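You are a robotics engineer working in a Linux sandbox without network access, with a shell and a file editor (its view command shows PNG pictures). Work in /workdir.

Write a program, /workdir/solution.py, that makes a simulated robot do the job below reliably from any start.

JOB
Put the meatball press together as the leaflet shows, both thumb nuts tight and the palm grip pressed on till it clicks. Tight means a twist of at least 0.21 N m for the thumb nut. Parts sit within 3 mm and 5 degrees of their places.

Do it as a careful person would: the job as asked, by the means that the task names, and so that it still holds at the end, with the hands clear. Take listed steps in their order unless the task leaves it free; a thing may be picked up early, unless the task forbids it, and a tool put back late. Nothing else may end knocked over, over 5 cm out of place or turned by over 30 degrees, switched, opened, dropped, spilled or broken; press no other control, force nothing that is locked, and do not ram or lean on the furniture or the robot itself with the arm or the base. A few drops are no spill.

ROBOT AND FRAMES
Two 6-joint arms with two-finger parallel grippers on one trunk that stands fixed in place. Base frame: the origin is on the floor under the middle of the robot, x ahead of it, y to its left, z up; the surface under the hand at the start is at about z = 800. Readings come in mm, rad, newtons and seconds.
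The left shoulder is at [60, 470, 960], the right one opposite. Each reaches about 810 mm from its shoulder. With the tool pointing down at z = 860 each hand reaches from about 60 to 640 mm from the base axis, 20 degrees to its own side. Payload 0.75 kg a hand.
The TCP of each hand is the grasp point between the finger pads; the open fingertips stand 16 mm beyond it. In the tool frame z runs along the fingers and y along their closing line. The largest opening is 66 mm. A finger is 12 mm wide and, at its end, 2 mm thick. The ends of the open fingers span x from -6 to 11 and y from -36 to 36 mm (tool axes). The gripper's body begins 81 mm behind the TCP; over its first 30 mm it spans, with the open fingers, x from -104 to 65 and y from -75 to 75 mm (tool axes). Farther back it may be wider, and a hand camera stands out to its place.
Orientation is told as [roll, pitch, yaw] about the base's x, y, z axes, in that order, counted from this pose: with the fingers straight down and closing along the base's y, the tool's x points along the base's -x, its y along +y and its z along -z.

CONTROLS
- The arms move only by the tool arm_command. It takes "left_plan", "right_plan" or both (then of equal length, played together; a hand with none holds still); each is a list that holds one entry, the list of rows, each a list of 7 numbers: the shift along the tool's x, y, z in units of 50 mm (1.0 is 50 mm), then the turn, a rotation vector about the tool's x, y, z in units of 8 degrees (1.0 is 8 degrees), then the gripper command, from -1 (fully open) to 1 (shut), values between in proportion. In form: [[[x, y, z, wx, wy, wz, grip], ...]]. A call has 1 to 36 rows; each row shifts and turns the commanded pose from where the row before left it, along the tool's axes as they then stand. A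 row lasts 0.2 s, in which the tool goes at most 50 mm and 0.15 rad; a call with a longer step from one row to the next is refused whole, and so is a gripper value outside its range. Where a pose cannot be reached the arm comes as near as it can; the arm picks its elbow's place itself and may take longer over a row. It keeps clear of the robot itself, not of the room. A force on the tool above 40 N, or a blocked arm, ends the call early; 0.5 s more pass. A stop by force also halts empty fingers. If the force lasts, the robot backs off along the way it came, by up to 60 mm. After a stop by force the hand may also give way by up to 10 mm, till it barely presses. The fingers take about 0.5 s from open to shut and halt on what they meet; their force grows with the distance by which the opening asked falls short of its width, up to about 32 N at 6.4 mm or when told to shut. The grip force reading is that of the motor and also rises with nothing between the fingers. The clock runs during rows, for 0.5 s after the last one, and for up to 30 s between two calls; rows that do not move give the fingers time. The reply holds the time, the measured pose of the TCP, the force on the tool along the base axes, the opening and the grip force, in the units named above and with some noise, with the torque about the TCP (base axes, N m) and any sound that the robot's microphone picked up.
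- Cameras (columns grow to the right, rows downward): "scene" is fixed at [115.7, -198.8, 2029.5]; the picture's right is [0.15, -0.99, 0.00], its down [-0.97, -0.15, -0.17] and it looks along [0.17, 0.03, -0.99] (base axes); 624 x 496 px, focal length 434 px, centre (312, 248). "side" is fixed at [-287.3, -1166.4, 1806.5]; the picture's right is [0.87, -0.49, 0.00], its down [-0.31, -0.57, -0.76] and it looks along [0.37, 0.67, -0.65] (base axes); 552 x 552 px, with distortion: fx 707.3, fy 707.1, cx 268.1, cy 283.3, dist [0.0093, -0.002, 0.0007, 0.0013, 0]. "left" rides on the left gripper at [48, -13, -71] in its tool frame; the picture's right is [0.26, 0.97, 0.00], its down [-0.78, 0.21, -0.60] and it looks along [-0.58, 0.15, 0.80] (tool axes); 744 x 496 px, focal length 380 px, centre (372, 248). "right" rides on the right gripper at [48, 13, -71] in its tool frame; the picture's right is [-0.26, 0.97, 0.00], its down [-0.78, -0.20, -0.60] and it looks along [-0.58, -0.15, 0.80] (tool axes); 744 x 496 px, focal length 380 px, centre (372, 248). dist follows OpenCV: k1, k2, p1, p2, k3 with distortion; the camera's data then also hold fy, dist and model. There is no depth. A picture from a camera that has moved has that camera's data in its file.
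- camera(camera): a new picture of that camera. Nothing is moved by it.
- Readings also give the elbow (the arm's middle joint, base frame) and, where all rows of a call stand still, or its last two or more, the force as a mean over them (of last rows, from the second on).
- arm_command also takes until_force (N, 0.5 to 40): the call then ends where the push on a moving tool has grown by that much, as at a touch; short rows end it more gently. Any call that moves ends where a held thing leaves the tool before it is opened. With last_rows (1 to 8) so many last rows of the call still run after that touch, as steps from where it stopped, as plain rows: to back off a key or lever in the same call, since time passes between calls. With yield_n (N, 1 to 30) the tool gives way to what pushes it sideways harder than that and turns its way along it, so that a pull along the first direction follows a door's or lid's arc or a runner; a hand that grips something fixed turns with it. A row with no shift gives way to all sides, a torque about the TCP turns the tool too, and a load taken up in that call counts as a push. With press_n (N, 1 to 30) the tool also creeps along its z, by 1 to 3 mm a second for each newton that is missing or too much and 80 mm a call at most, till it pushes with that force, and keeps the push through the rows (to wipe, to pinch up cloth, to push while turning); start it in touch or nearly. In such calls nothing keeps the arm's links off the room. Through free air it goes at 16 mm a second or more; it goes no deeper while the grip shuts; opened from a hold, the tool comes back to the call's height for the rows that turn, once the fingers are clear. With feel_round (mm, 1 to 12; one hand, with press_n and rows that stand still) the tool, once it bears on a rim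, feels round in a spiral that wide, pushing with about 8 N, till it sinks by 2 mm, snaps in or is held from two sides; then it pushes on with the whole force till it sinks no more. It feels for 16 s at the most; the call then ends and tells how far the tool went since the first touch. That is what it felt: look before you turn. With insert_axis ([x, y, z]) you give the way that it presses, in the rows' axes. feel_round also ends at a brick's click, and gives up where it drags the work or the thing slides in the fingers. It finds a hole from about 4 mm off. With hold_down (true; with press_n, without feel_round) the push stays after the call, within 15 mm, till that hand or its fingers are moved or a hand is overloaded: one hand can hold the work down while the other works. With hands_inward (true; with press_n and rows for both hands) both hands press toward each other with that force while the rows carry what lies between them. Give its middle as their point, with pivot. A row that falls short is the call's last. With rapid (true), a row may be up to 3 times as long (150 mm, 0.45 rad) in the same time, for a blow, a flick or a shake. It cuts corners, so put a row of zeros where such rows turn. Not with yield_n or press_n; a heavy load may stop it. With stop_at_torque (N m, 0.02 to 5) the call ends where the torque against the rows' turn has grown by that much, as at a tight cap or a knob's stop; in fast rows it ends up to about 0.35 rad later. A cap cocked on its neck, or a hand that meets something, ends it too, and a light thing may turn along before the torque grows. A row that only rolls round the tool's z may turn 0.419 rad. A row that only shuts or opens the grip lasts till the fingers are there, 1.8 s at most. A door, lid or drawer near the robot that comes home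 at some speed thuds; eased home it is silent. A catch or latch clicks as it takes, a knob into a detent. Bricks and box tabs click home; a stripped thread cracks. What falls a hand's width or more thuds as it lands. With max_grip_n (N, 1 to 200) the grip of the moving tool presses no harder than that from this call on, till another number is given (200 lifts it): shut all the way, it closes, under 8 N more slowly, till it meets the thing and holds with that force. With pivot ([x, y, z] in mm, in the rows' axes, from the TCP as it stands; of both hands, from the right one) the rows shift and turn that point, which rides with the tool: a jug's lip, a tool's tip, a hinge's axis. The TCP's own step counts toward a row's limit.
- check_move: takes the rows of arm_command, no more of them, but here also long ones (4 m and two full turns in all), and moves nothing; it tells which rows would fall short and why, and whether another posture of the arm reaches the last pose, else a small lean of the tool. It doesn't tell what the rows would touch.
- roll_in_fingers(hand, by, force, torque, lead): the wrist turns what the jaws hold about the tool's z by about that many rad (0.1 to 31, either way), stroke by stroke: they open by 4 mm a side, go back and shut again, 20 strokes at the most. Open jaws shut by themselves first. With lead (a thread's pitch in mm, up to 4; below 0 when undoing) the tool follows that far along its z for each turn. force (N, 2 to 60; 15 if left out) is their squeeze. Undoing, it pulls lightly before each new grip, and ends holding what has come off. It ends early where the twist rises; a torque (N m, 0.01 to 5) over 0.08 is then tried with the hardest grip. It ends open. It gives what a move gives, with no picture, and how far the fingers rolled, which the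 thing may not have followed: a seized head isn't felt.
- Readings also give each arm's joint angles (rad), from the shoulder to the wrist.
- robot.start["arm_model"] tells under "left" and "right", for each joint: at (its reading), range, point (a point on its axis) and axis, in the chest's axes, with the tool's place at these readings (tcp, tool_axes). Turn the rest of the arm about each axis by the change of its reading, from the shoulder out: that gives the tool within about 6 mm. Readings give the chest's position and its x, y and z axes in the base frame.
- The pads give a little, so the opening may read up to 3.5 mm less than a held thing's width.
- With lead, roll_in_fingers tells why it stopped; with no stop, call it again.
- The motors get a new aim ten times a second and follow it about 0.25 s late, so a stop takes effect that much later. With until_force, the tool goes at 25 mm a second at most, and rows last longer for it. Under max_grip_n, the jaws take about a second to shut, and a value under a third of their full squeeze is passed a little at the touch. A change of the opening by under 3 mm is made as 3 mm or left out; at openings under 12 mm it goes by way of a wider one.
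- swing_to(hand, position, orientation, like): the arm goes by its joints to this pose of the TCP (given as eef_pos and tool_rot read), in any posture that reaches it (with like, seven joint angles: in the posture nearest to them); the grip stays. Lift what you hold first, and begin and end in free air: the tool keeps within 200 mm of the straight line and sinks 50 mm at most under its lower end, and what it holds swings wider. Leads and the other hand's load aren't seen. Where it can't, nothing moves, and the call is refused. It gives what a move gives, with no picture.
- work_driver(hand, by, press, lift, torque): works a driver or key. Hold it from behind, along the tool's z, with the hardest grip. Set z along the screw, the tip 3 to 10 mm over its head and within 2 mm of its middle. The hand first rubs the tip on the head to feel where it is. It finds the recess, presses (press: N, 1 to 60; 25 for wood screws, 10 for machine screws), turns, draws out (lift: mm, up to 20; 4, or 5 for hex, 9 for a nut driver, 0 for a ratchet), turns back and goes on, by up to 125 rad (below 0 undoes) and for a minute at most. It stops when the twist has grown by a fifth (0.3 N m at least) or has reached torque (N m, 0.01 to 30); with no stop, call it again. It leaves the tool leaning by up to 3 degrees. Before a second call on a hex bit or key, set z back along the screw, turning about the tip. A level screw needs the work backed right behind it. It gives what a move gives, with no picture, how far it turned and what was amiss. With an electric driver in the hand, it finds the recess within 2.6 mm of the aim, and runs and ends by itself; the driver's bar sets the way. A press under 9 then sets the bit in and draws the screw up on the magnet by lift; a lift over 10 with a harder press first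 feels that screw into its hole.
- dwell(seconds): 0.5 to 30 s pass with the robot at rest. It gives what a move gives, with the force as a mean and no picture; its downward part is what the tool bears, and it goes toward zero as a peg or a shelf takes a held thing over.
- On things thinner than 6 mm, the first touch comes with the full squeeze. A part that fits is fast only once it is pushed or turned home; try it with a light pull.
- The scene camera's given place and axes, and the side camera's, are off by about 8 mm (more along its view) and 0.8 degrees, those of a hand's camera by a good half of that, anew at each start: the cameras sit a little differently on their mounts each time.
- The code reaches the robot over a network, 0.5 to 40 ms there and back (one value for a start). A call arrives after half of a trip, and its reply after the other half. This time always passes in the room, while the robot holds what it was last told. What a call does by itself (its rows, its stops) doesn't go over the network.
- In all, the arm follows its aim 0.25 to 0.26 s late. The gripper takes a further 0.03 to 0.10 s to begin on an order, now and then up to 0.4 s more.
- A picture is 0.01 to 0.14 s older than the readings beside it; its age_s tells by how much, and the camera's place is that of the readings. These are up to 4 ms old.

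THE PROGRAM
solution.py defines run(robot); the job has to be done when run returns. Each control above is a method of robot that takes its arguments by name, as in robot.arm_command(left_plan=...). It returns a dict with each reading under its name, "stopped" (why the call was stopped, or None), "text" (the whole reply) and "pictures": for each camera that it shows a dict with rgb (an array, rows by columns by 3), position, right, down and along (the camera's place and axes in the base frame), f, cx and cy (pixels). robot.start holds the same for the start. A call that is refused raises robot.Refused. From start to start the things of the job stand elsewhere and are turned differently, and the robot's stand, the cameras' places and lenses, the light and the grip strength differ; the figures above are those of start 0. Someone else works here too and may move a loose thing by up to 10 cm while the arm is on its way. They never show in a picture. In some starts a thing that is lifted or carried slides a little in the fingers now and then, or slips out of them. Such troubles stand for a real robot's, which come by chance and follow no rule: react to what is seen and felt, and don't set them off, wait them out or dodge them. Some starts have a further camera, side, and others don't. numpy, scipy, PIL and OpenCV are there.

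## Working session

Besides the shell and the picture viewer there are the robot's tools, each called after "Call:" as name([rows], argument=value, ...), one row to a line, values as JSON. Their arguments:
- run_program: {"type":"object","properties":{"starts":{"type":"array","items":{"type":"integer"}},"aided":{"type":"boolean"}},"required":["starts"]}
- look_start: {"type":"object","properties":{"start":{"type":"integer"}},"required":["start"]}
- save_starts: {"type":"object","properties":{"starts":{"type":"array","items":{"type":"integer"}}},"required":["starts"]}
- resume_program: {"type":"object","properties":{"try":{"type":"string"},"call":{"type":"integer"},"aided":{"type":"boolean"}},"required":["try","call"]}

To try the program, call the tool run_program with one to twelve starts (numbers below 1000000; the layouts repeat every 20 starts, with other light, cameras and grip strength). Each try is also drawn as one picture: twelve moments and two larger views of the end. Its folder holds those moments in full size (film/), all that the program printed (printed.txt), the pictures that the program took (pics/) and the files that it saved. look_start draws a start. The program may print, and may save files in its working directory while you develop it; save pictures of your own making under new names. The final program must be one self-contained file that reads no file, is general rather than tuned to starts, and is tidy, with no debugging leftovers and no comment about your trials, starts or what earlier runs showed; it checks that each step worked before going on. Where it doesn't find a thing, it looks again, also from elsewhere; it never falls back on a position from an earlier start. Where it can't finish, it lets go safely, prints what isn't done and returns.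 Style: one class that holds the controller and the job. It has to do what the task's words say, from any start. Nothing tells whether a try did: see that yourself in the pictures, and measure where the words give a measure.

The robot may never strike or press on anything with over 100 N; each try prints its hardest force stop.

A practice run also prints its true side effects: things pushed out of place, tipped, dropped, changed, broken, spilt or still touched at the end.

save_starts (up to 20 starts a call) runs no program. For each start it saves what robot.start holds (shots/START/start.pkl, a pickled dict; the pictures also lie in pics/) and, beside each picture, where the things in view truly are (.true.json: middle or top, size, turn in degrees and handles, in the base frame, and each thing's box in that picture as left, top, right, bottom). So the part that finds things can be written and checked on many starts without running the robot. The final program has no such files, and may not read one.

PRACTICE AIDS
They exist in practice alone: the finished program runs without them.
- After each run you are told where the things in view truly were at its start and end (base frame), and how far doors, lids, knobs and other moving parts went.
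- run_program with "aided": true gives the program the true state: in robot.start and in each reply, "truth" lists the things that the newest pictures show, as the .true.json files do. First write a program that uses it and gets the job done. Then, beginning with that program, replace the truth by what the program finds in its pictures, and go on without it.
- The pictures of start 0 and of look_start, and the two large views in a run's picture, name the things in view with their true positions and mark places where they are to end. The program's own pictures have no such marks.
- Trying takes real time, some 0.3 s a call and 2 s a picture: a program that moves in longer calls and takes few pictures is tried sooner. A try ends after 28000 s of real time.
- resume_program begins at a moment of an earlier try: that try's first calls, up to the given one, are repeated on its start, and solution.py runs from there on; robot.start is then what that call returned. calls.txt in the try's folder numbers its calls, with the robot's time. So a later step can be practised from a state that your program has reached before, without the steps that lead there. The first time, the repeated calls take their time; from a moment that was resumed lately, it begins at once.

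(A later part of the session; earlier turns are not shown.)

```bash
cd /workdir; sed -n 1,520p solution.py
```

```text
"""Assembles the meatball press with two soft arms, guided by the hands' cameras.

Lengths are in mm, angles in rad. A pose is a pair (position, axes) in the robot's base frame.
"""
from functools import partial
from itertools import product
from types import SimpleNamespace as Record

import cv2
import numpy as np
from scipy.spatial.transform import Rotation

# ---------------------------------------------------------------- the robot

HANDS = ('left', 'right')
OTHER = {'left': 'right', 'right': 'left'}
SIDE = {'left': 1, 'right': -1}
SHOULDER = {hand: np.array([60., 470. * SIDE[hand], 960.]) for hand in HANDS}
READING_SIGN = {'left': np.array([-1., 1, 1, -1, 1, -1]), 'right': np.ones(6)}
JOINT_AXIS = (2, 1, 1, 2, 1, 2)
JOINT_LOW = np.array([-2.0, -1.5, 0.46, -2.9, 0.28, -2.92])
JOINT_HIGH = np.array([2.0, 1.15, 2.75, 2.9, 2.05, 2.92])
LINK = np.array([[0, 0, 0], [59.55, 0, 300], [0, 0, 200], [0, 0, 100], [0, 0, 104.74], [0, 0, 95]])
LINK_MASS = np.array([0, .793, .322, .415, .115, .594])
LINK_CENTRE = np.array([[0, 0, 0], [21, 0, 226], [0, 0, 106], [0, 7, 51], [-10, 0, 47], [-24, 0, 4]])
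SAG = np.array([0, 1.5, 2.5, 12, 10, 10]) * 1e-3  # rad for each N m of the arm's own weight
GIVE = np.array([23, 3.8, 4.4, 100, 27, 96]) * 1e-3  # rad for each N m of a load
FRICTION = np.array([1.5, 9.5, 6.5, 1.5, 3, 2]) * 1e-3  # how far a joint's aim has to lead it
CREEP_TIME = 12.  # s in which a resting joint makes up most of that lead
FULL_OPENING = 66.
DOWN = np.diag([-1., 1, -1])
UP = np.array([0., 0, 1])

# How an arm and its camera differ from their readings: the unknowns and their spreads. PLAY changes with the posture.
OFFSET, FLEX, PLAY = slice(0, 6), slice(6, 12), slice(12, 18)
STAND, LEAN, MOUNT = slice(18, 21), slice(21, 24), slice(24, 30)
ARM_SPREAD = np.r_[.01, .02, .02, .03, .03, .05, 1e-6, .002, .002, .008, .008, .004, .001, .001, .001, .002, .002, .002,
                   [5] * 3, [.006] * 3, [5.5] * 3, [.007] * 3]

# A finger's sections: tool z, then from and to along tool x, then its two faces beyond the half opening.
FINGER = np.array([[16, -1.5, 8.3, 0, 2], [0, -6.5, 13, 1.3, 9.5], [-20, -14, 19, 3, 18],
                   [-45, -24, 28, 5, 26], [-56, -22, 24, 6, 26], [-75, -18, 20, 7, 26]])
PAD = np.array([3.3, 0, 6])
# The corners of its outline in the hand's own camera, likewise.
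FINGER_RIDGE = np.array([[15.7, 17.5, -20], [8.2, 2.1, 16], [8.3, 0, 16], [-1.6, 0, 16], [-14.2, 3.5, -20]])


# ---------------------------------------------------------------- geometry

def turn(vector):
    """The rotation matrix of a rotation vector."""
    return Rotation.from_rotvec(vector).as_matrix()


def turn_vector(axes):
    """The rotation vector of a rotation matrix."""
    return Rotation.from_matrix(axes).as_rotvec()


def spin(axis, angle):
    """Rotation matrices about a coordinate axis."""
    angle = np.asarray(angle, float)
    i, j = (axis + 1) % 3, (axis + 2) % 3
    out = np.zeros(angle.shape + (3, 3))
    out[..., axis, axis] = 1
    out[..., i, i] = out[..., j, j] = np.cos(angle)
    out[..., j, i] = np.sin(angle)
    out[..., i, j] = -out[..., j, i]
    return out


def apply(axes, vector):
    """Rotates vectors, each by its own matrix."""
    return (axes @ np.asarray(vector, float)[..., None])[..., 0]


def wrap(angle, period=2 * np.pi):
    """An angle brought to within half a period of zero."""
    return (angle + period / 2) % period - period / 2


def onto(pose, local):
    """A pose given in the axes of another pose, in the axes that this one is given in."""
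    return pose[0] + apply(pose[1], local[0]), pose[1] @ local[1]


def inverse(pose):
    """The pose that undoes this one."""
    back = np.swapaxes(pose[1], -1, -2)
    return -apply(back, pose[0]), back


def raised(pose, height):
    """A pose shifted upwards."""
    return pose[0] + UP * height, pose[1]


def backed(pose, distance):
    """A tool's pose drawn back along its fingers."""
    return pose[0] - distance * pose[1][..., 2], pose[1]


def bearing_of(vector):
    """A vector's direction as seen from above."""
    return np.arctan2(vector[..., 1], vector[..., 0])


def lean_of(axes):
    """How many degrees the z axis is off the vertical."""
    return np.degrees(np.arccos(np.clip(axes[..., 2, 2], -1, 1)))


def twisted(pose, twist):
    """A pose shifted and turned about its own origin."""
    return pose[0] + twist[..., :3], turn(twist[..., 3:]) @ pose[1]


def carry(lever):
    """The matrix that gives, from the twist at one point, the twist at a point that much farther on."""
    matrix = np.eye(6)
    matrix[:3, 3:] = np.cross(lever, np.eye(3))
    return matrix


def attitude(heading, tilt, roll=0.):
    """Tool axes that point along heading, tilted up from straight down; with no roll the camera hangs below."""
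    return spin(2, heading) @ spin(1, -np.asarray(tilt, float)) @ DOWN @ spin(2, roll)


def links(angles):
    """Origins (the last is the TCP) and axes of an arm's links, counted from its shoulder."""
    origins, frames, axes = [np.zeros(angles.shape[:-1] + (3,))], [], np.eye(3)
    for i in range(6):
        axes = axes @ spin(JOINT_AXIS[i], angles[..., i])
        frames.append(axes)
        origins.append(origins[-1] + axes @ LINK[i])
    return np.stack(origins, -2), np.stack(frames, -3)


def joint_angles(position, axes):
    """The angles that bring the tool to a pose counted from the shoulder; NaN where it is out of reach."""
    wrist = position - axes[..., 2] * (LINK[4, 2] + LINK[5, 2])
    upper, fore, bend = np.hypot(LINK[1, 0], LINK[1, 2]), LINK[2, 2] + LINK[3, 2], np.arctan2(LINK[1, 0], LINK[1, 2])
    out, span = np.hypot(wrist[..., 0], wrist[..., 1]), np.linalg.norm(wrist, axis=-1)
    with np.errstate(invalid='ignore'):
        above = np.arccos((upper**2 + span**2 - fore**2) / (2 * upper * span))
        shoulder = np.arctan2(out, wrist[..., 2]) - above - bend
        elbow = np.arccos((span**2 - upper**2 - fore**2) / (2 * upper * fore)) + bend
    waist = np.arctan2(wrist[..., 1], wrist[..., 0])
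    rest = np.swapaxes(spin(2, waist) @ spin(1, shoulder + elbow), -1, -2) @ axes
    return np.stack([waist, shoulder, elbow, np.arctan2(rest[..., 1, 2], rest[..., 0, 2]),
                     np.arccos(np.clip(rest[..., 2, 2], -1, 1)), np.arctan2(rest[..., 2, 1], -rest[..., 2, 0])], -1)


def weight_torques(angles, load=0.):
    """Joint torques (N m) from the arm's own weight, and from a load (kg) at the TCP."""
    origins, frames = links(angles)
    pivots = origins[..., :6, :]
    axes = np.stack([frames[..., i, :, JOINT_AXIS[i]] for i in range(6)], -2)
    moments = (pivots + apply(frames, LINK_CENTRE)) * LINK_MASS[:, None]
    own = np.flip(np.cumsum(np.flip(moments, -2), -2), -2) - pivots * np.cumsum(LINK_MASS[::-1])[::-1, None]
    carried = (origins[..., 6:, :] - pivots) * load
    return [(np.cross(moment, UP) * axes).sum(-1) * -9.81e-3 for moment in (own, carried)]


def resampled(way, shares, marks):
    """The points at these shares of a way whose corners lie at these marks."""
    return np.stack([np.interp(shares * marks[-1], marks, column) for column in np.transpose(way)], 1)


def marks_along(way):
    """About how far the arm has moved at each corner of a way through joint space."""
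    return np.r_[0, np.cumsum(np.linalg.norm(np.diff(way, axis=0) * [500, 450, 350, 120, 180, 60], axis=1) + 1e-6)]


def eased(count):
    """Fractions of a way, one a row, that start and end gently."""
    t = np.arange(1, count + 1) / count
    return .5 * t + .5 * t * t * (3 - 2 * t)


# ---------------------------------------------------------------- the things

# What sets an edge off from its surroundings in a picture.
PLAIN, GREY, BLUE, RED, BRASS, WHITE, BLACK = range(7)


def block(x, y, z, look=PLAIN, edges='', hides=True):
    """A box between these limits. The edges that count: t top, b bottom; in capitals, also within the outline."""
    low, high = np.array([x, y, z], float).T
    return Record(form='block', centre=(low + high) / 2, half=(high - low) / 2, look=look, edges=edges, hides=hides)


def drum(diameter, z, look=PLAIN, edges='', y=0., x=0., hides=True):
    """An upright cylinder; s among its edges stands for its sides."""
    return Record(form='drum', centre=np.array([x, y, (z[0] + z[1]) / 2]), look=look, edges=edges, hides=hides,
                  half=np.array([diameter, diameter, z[1] - z[0]]) / 2)


def bore(diameter, z, look=PLAIN, y=0., edges='T'):
    """The rim of a hole in a face that looks up (T) or down (B)."""
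    return Record(form='bore', centre=np.array([0., y, z]), half=np.array([diameter, diameter, 0]) / 2, look=look,
                  edges=edges, hides=False)


def border(piece, step=4.):
    """Points round a piece at mid height, with its side's normals, their spacing and the quarter that each is in."""
    if piece.form == 'block':
        sides = []
        for quarter, normal in enumerate(np.array([[1., 0, 0], [0, 1, 0], [-1, 0, 0], [0, -1, 0]])):
            along = np.cross(UP, normal) * piece.half
            count = int(min(2 * np.abs(along).max() / step, 400 / step))
            points = normal * piece.half + along * np.linspace(-1, 1, 2 * count + 1)[1::2, None]
            sides.append((points, np.tile(normal, (count, 1)), np.full(count, 2 * np.abs(along).max() / count),
                          np.full(count, quarter)))
        points, normals, spacing, quarters = map(np.concatenate, zip(*sides))
        return piece.centre + points, normals, spacing, quarters
    count = 4 * int(4 + 1.2 * piece.half[0] / step)
    normals = spin(2, (np.arange(count) + .5) * 2 * np.pi / count)[..., 0]
    return (piece.centre + normals * piece.half[0], -normals if piece.form == 'bore' else normals,
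            np.full(count, 2 * np.pi * piece.half[0] / count), np.arange(count) * 4 // count)


def edge_table(shape):
    """Points on all edges of a shape that count; those of a drum's sides lie on its axis, with its radius given."""
    rows = []
    for number, piece in enumerate(shape):
        for letter in piece.edges:
            face = {'t': 1, 'b': -1, 's': 0}[letter.lower()]
            if face:
                points, normals, spacing, groups = border(piece)
                points = points + UP * face * piece.half[2]
            else:
                count = int(2 + piece.half[2] / 1.5)
                levels = np.tile(np.linspace(-1, 1, 2 * count + 1)[1::2], 2)
                points = piece.centre + UP * piece.half[2] * levels[:, None]
                normals, spacing, groups = 0 * points, 2 * piece.half[2] / count, np.repeat([0, 1], count)
            columns = (spacing, groups + 4 * (face + 1) + 12 * number, face, piece.look, letter.isupper(),
                       piece.form == 'bore', piece.half[0])
            rows.append((points, normals, *(np.broadcast_to(column, len(points)) for column in columns)))
    names = 'points', 'normals', 'spacing', 'group', 'face', 'look', 'inner', 'hole', 'radius'
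    return Record(**dict(zip(names, map(np.concatenate, zip(*rows)))))


def kind(name, shape, mass=0., width=0., grip_at=0., tilt=45., tip_floor=3., headings=None, offset=0., lies=(),
         reversible=False):
    """A sort of thing: how it looks, how it is taken (the grip's width, height and best tilt, the fingertips' lowest
    place) and how far its axis leans in each way that it can lie after a fall. These angles are in degrees."""
    height = max(piece.centre[2] + piece.half[2] for piece in shape)
    return Record(name=name, shape=shape, edges=edge_table(shape), mass=mass, width=width, grip_at=grip_at, tilt=tilt,
                  tip_floor=tip_floor, headings=headings, offset=offset, lies=lies, reversible=reversible,
                  round=shape[0].form == 'drum', height=height, middle=UP * height / 2,
                  radius=max(piece.half[1] for piece in shape))


POST_Y, POST_TOP, POST_SHOULDER, BASE_TOP, ROD_TOP = 62., 187., 168.5, 20., 214.5
TABLE_Z, BOARD_FLOOR = 800., 9.
POSTS = (POST_Y, -POST_Y)
APPROACH = 50.  # from how far back the fingers come straight at a part
ATTEMPTS = 12  # for each step
DEPTHS, FIRM_DEPTH = (1, .65, .4, .15, -.1), .4  # of a grip, see grip_poses
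BOARD_REGION = np.array([420, 0, TABLE_Z]), (220, 220)  # where the board's middle is sought, and how far round that
TABLE_GRID = np.mgrid[-160:290:4, -480:570:4, 20:21][..., 0].transpose(1, 2, 0).astype(float)  # in the board's axes

BOARD = kind('draining board', [block((-105, 105), (-390, 390), (0, 11.2), BLUE, 'tb', hides=False)])
BASE = kind('base', [block((-54.8, 54.8), (-84.9, 84.9), (4, 19.2), RED, 'tb'), drum(64, (19.2, 26.5))]
            + [drum(8, (19.2, 183), PLAIN, 'S', y) for y in POSTS]
            + [drum(6, (183, POST_TOP), PLAIN, 'T', y) for y in POSTS])
CUP = kind('catch cup', [drum(54.5, (.6, 34.5), GREY, 'sb'), drum(54.5, (34.5, 36), WHITE, 'T'), bore(50, 36, WHITE)],
           .04, 54, 25, 40, lies=(90, 180))
SHORT_SPACER = kind('short spacer', [drum(20, (0, 52), BLACK, 'tsb')], .02, 20, 38, 58, lies=(90,), reversible=True)
CRADLE = kind('cradle plate', [block((-29, 29), (-80, 80), (0, 7.7), WHITE, 'Tb'), drum(54, (7.7, 15), WHITE, 'T')]
              + [bore(9.6, 7.7, WHITE, y) for y in POSTS],
              .19, 54, 12, 40, 8.5, headings=range(-15, 16, 5), lies=(180,))
DIE = kind('brass die', [drum(45.5, (.8, 13.8), BRASS, 'tsb'), drum(42.5, (0, 15)), drum(38.8, (15, 26), BRASS, 'Ts'),
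                         drum(36.3, (26, 27), BRASS, 'T'), bore(28, 27)], .2, 38.8, 22.5, 40, 17.5, lies=(90, 180))
RING = kind('seal ring', [drum(51.3, (0, 5.2), RED, 'tsb', hides=False), bore(40, 5.2, RED)], .005, 5.6, 3.5, 20, 1.2,
            offset=22.8, lies=(55,))
BARREL = kind('barrel', [drum(47.4, (0, 57), GREY, 'sb'), drum(47.2, (57, 58), WHITE, 'T'), bore(40, 58, WHITE),
                         bore(40, 0, WHITE, edges='B')],
              .15, 47, 42, 45, lies=(90,), reversible=True)
PLUNGER = kind('plunger', [drum(39.5, (.3, 13.2), WHITE, 'Tsb'), drum(10.2, (13.2, 107.3), WHITE, 'ts')], .03, 10.2, 92,
               55, lies=(99,))
LONG_SPACER = kind('long spacer', [drum(20, (.3, 78), GREY, 'sb'), drum(20, (78, 79), WHITE, 'T'), bore(11, 79, WHITE),
                                   bore(11, .3, WHITE, edges='B')], .03, 20, 62, 55, lies=(90,), reversible=True)
BRIDGE = kind('bridge bar', [block((-15, 15), (-80, 80), (0, 10), RED, 'tb'), bore(12.2, 10)]
              + [bore(9.8, 10, PLAIN, y) for y in POSTS],
              .13, 30, 6.5, 30, headings=(90,))
NUT = kind('thumb nut', [drum(17.3, (0, 6), BRASS, 'sB'), drum(29.8, (6, 14.3), BRASS, 'TsB'),
                         drum(27.6, (14.3, 15), BRASS, 'T'), bore(8.4, 15), bore(8.4, 0, edges='B')],
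           .06, 29.5, 10.5, 35, 3.5, lies=(45, 90, 180))
PALM_GRIP = kind('palm grip', [drum(23, (0, 17.5), BLACK, 'sb'), drum(35.5, (17.5, 26.5), BLACK, 'tsb'),
                               drum(24, (26.5, 31.5), BLACK, 't')],
                 .03, 35.5, 21.5, 35, lies=(78, 180))


def seat(sort, z, *gates, y=0., sinks=0.):
    """Where on the base a part is let go, and how far it sinks then. Gates: what guides it, and from what height."""
    return Record(kind=sort, y=y, z=z, sinks=sinks, gates=gates, drop=gates[0][1] - z, part=None)


def leaflet_seats():
    """The seats of the parts, step by step."""
    posts = (BASE, POST_TOP), (BASE, POST_SHOULDER)
    return [[seat(CUP, BASE_TOP, (BASE, 26.5))],
            [seat(SHORT_SPACER, BASE_TOP, *posts, y=y) for y in POSTS],
            [seat(CRADLE, 72, *posts)],
            [seat(DIE, 80, (CRADLE, 87))],
            [seat(RING, 106.5, (DIE, 107), sinks=11.5)],
            [seat(BARREL, 100, (DIE, 107))],
            [seat(PLUNGER, 107, (BARREL, 158))],
            [seat(LONG_SPACER, 80, *posts, y=y) for y in POSTS],
            [seat(BRIDGE, 159, (PLUNGER, ROD_TOP), *posts)],
            [seat(NUT, 176, posts[0], y=y) for y in POSTS],
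            [seat(PALM_GRIP, 202.5, (PLUNGER, ROD_TOP), sinks=2)]]


NUT_HOME, THREAD_PITCH = 169., 1.25
NUT_TWIST = .29  # N m, safely above the 0.21 that counts as tight

# What a loose part may rest on, in the board's axes: the table and the board's floor, rim and ribs.
GROUND = ([block((-150, 900), (-900, 900), (-50, 0)), block((-105, 105), (-390, 390), (-50, BOARD_FLOOR))]
          + [block((x - 2, x + 2), (-390, 390), (0, 11.5)) for x in (-103, 103)]
          + [block((-105, 105), (y - 2, y + 2), (0, 11.5)) for y in (-388, 388)]
          + [block((-33, 95), (y - 2, y + 2), (0, 17)) for y in (165, 245)]
          + [block((24, 76), (y - 2, y + 2), (0, 17)) for y in (-221, -249)])
# What else the arms keep clear of: the board's pegs, the wares behind it and the leaflet.
SURROUNDINGS = (GROUND + [drum(9, (0, 25), x=-72, y=y) for y in (135, 190, 245, 300)]
                + [block((142, 900), (-900, -130), (0, 33)), block((150, 900), (260, 900), (0, 65)),
                   block((200, 900), (-900, 900), (0, 45)), block((255, 900), (-900, 900), (0, 100)),
                   block((-88, 120), (-845, -408), (0, 4))])
LEAFLET = block((0, 150), (-845, -412), (0, 318))
LEAFLET_FOOT, LEAFLET_LEAN = np.array([-86., 0, 0]), .555
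UNSEEN_PARTS = block((-135, 165), (-440, 440), (0, 125))
ROBOT_STAND = [block((-300, 180), (-700, 700), (700, 835))] + [drum(150, (800, 1000), x=60, y=y) for y in (-470, 470)]

# The first views of each hand: target (x, y towards its own side), distance, slope (degrees), swing, roll, opening.
SURVEY = ((-30, 10, 330, 55, 0, 0, 66), (-20, 60, 270, 45, .5, .6, 40), (-60, 180, 300, 80, .5, .6, 66),
          (-100, 260, 270, 60, 0, -.6, 66), (-80, 340, 270, 50, -.5, -.6, 66), (-40, 360, 270, 60, -.5, -.6, 66),
          (-20, 360, 270, 60, -.5, .6, 66))


def hand_balls(hand, opening):
    """Balls (x, y, z, radius in the tool frame) that cover a gripper and its wrist."""
    balls = []
    for z in (15, 12.5, 10, 7, 3.5, -.5, -5.5, -11.5, -19, -28, -38, -48, -58, -68):
        x0, x1, y0, y1 = (np.interp(-z, -FINGER[:, 0], column) for column in FINGER.T[1:])
        radius = (y1 - y0) / 2
        for x in np.linspace(x0 + .9 * radius, x1 - .9 * radius, 4):
            balls += [(x, side * (opening / 2 + y0 + radius), z, 1.1 * radius) for side in (-1, 1)]
    y = -13 * SIDE[hand]
    balls += [(x, along, -86.5, 15) for x in (-6, 12) for along in np.linspace(-64, 64, 11)]
    balls += [(54.5, y, -82, 16), (32, y / 2, -86, 9), (-9, 0, -108, 33), (-9, 0, -135, 35), (-8, 0, -165, 38),
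              (-50, 0, -122, 17)]
    balls += [(x, along, z, 19) for x, z in ((-96, -108), (-76, -118)) for along in (-9, 9)]
    return np.array(balls)


def solids(sort):
    """The pieces of a thing that take up room."""
    return [piece for piece in sort.shape if piece.form != 'bore']


def flipped(sort):
    """A part's pose upside down in the same room, in its own axes."""
    return 2 * sort.middle, spin(1, np.pi)


def thing_balls(sort):
    """Balls that cover a part, in its own axes."""
    if sort is RING:
        return np.c_[spin(2, np.arange(32) * np.pi / 16)[..., 0] * sort.offset + sort.middle, [3.6] * 32]
    balls = []
    for piece in solids(sort):
        radius = max(piece.half.min(), 4.)
        spread = np.maximum(piece.half - radius, 0)
        grid = np.meshgrid(*(np.linspace(-s, s, int(1 + np.ceil(s / max(radius, 7)) * 2)) for s in spread))
        points = np.stack(grid, -1).reshape(-1, 3)
        if piece.form == 'drum' and spread[0]:
            points[:, :2] /= np.maximum(np.hypot(*points.T[:2]) / spread[0], 1)[:, None]
        balls += [(*point, 1.25 * radius) for point in points + piece.centre]
    return np.array(balls)


def distance_to(piece, points):
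    """How far points, given in a shape's axes, are outside one of its pieces."""
    out = np.abs(points - piece.centre.astype(points.dtype))
    if piece.form == 'drum':
        out = np.stack([np.hypot(out[..., 0], out[..., 1]), out[..., 2]], -1)
    out -= piece.half[3 - out.shape[-1]:].astype(points.dtype)
    return np.sqrt((np.maximum(out, 0)**2).sum(-1)) + np.minimum(out.max(-1), 0)


def first_hit(pieces, eye, points, grow):
    """The share of the way from eye to each point at which the pieces, grown by that much, are met; inf if never."""
    rays = points - eye
    rays[np.abs(rays) < 1e-9] = 1e-9
    first = np.full(len(points), np.inf)
    for piece in pieces:
        start, half = eye - piece.centre, piece.half + grow
        enter, leave = (-np.sign(rays) * half - start) / rays, (np.sign(rays) * half - start) / rays
        if piece.form == 'drum':
            length, towards = (rays[:, :2]**2).sum(1), -rays[:, :2] @ start[:2]
            root = np.sqrt(np.maximum(towards**2 - length * (start[:2] @ start[:2] - half[0]**2), 0))
            enter[:, 0], leave[:, 0] = (towards - root) / length, (towards + root) / length
        enter, leave = enter.max(1), leave.min(1)
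        first = np.minimum(first, np.where((enter < leave) & (leave > 0), enter, np.inf))
    return first


def ground_heights(things):
    """How high a part would rest at each mm round the board's middle: on the ground or on these (pose, pieces)."""
    heights = np.zeros((1201, 1801), np.float32)
    for (position, axes), pieces in [((np.zeros(3), np.eye(3)), GROUND[1:])] + things:
        for piece in pieces:
            corners = piece.centre + piece.half * [[1, 1, 1], [1, -1, 1], [-1, -1, 1], [-1, 1, 1]]
            rim = position + (border(piece)[0] + UP * piece.half[2] if piece.form == 'drum' else corners) @ axes.T
            face = cv2.fillConvexPoly(np.zeros_like(heights), np.rint(rim[:, 1::-1] + [900, 600]).astype(np.int32),
                                      rim[:, 2].mean())
            np.maximum(heights, face, out=heights)
    return heights


def resting_poses(sort, places, axes, ground):
    """How a part, turned like this, comes to rest with its middle over each of these places, in the board's axes."""
    def under(points):
        return ground[tuple((points[:, i, None] + places[:, i] + ground.shape[i] / 2).astype(int) for i in (0, 1))]

    inner = [.8, .8, 1] if sort is RING else [.4, 1, 1]
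    rims = [(border(piece, 3. + sort.radius / 40)[0] - piece.centre) * share + piece.centre + UP * end * piece.half[2]
            for piece in solids(sort) for share in (1, inner) for end in (-1, 1)]
    feet = (np.vstack(rims) - sort.middle) @ axes.T
    feet = feet[feet[:, 2] < feet[:, 2].min() + (1 if sort is RING else 6.2)]
    leans = np.zeros((1, 3))
    if np.ptp(under(feet), axis=0).any() and sort.height < 2 * sort.radius and abs(axes[2, 2]) > .9:
        steepest = np.minimum(7 / sort.shape[0].half[1::-1], .48)
        leans = np.kron(np.linspace(-1, 1, 17)[:, None], np.eye(3)[:2] * steepest[:, None]) @ axes.T
        if sort is RING:
            leans = np.kron(np.linspace(0, .8, 17)[:, None], spin(2, np.arange(16) * np.pi / 8)[..., 0])
    leanings = turn(leans)
    heights = np.stack([(under(leant) - leant[:, 2:]).max(0) for leant in feet @ np.swapaxes(leanings, 1, 2)], 1)
    best = np.argmin(heights + np.linalg.norm(leans, axis=1) * 3, 1)
    middles = np.c_[places, heights[np.arange(len(places)), best]]
    return middles - leanings[best] @ axes @ sort.middle, leanings[best] @ axes


# ---------------------------------------------------------------- pictures

FIT_FLOOR = np.diag([.1] * 3 + [.0005] * 3)**2  # how far a thing may seem off in any one picture
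VIEW_DOUBT = np.diag([1.] * 3 + [.003] * 3)**2  # likewise in a picture from afar


def prepare(picture):
    """A view: a picture with its camera, the gradients of its colours and a map for each look."""
    rgb = cv2.GaussianBlur(np.asarray(picture['rgb'], np.float32), (0, 0), .7)
    red, green, blue = cv2.split(rgb)
    total = red + green + blue + 30
    blueness = np.clip((blue - red) / total / .25, 0, 1)
    maps = np.stack([total / 765, -blueness, blueness, np.clip((red - green) / total / .3, -.3, 1),
                     np.clip((green - blue) / total / .25, -.6, 1), np.minimum(red, green) / 130,
                     -np.log(rgb.max(2) + 15) / .9])
    across, down = (cv2.Scharr(rgb, -1, *order) / 32 for order in ((1, 0), (0, 1)))
    tensor = np.dstack([(across**2).sum(2), 2 * (across * down).sum(2), (down**2).sum(2), total / 3 + 15])
    axes = Rotation.from_matrix(np.c_[picture['right'], picture['down'], picture['along']]).as_matrix()
    return Record(maps=maps, tensor=tensor, eye=(np.array(picture['position'], float), axes), focal=picture['f'],
                  middle=np.array([picture['cx'], picture['cy']]) - .5, hand=None, balls=np.zeros((0, 4)),
                  free=np.pad(np.ones(np.subtract(total.shape, 6), bool), 3))


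def project(view, points, eye=None):
    """The pixels at which points show."""
    position, axes = eye or view.eye
    local = (points - position) @ axes
    return local[..., :2] / np.maximum(local[..., 2:], 1) * view.focal + view.middle


def in_view(view, point, radius):
    """Whether any of a ball can lie in a view."""
    local = (point - view.eye[0]) @ view.eye[1]
    return (np.abs(local[:2]) - view.middle / view.focal * local[2] < 1.4 * radius).all()


def nearest_pixels(view, pixels):
    """Rows and columns, kept within the picture."""
    height, width = view.free.shape
    return (np.clip(pixels[..., 1] + .5, 0, height - 1).astype(np.int32),
            np.clip(pixels[..., 0] + .5, 0, width - 1).astype(np.int32))


def chosen(table, which):
    """Some rows of a table that is kept by columns."""
    return Record(**{name: column[which] for name, column in vars(table).items()})


def outline(sort, view, pose):
    """The edges of a thing that face a view, in its own axes: points, tangents, outward directions, looks."""
    table, eye = sort.edges, (view.eye[0] - pose[0]) @ pose[1]
    points, outward, tangents = table.points.copy(), table.normals.copy(), np.cross(UP, table.normals)
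    sight, side = eye - points, table.face == 0
    facing = sight[:, 2] * table.face > 0
    shows = facing | ((sight * outward).sum(1) > 0) & ~table.hole
    outward[~facing] = UP * table.face[~facing, None]
    away = np.hypot(*sight[side].T[:2])
    grazing = np.arccos(table.radius[side] / np.maximum(away, table.radius[side]))
    bearing = bearing_of(sight[side]) + (table.group[side] % 2 * 2 - 1) * grazing
    outward[side], tangents[side], shows[side] = spin(2, bearing)[..., 0], UP, away > 1.3 * table.radius[side]
    points[side] += outward[side] * table.radius[side, None]
    hiding = [piece for piece in sort.shape if piece.hides]
    within = np.isfinite(first_hit(solids(sort), eye, points + outward * .6, -.1)) & ~table.hole
    shows &= (table.inner | ~within) & (first_hit(hiding, eye, points.copy(), -.3) > 1)
    look = np.where(within & (table.look != WHITE), PLAIN, table.look)
    return chosen(Record(points=points, tangents=tangents, outward=outward, look=look, group=table.group,
                         spacing=table.spacing), shows)


def finger_outline(view, pose):
    """The edges of the fingers that their own camera sees, in the tool frame."""
    rows = []
    for side in (-1, 1):
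        corners = (FINGER_RIDGE + [0, view.opening / 2, 0]) * [1, side, 1]
```

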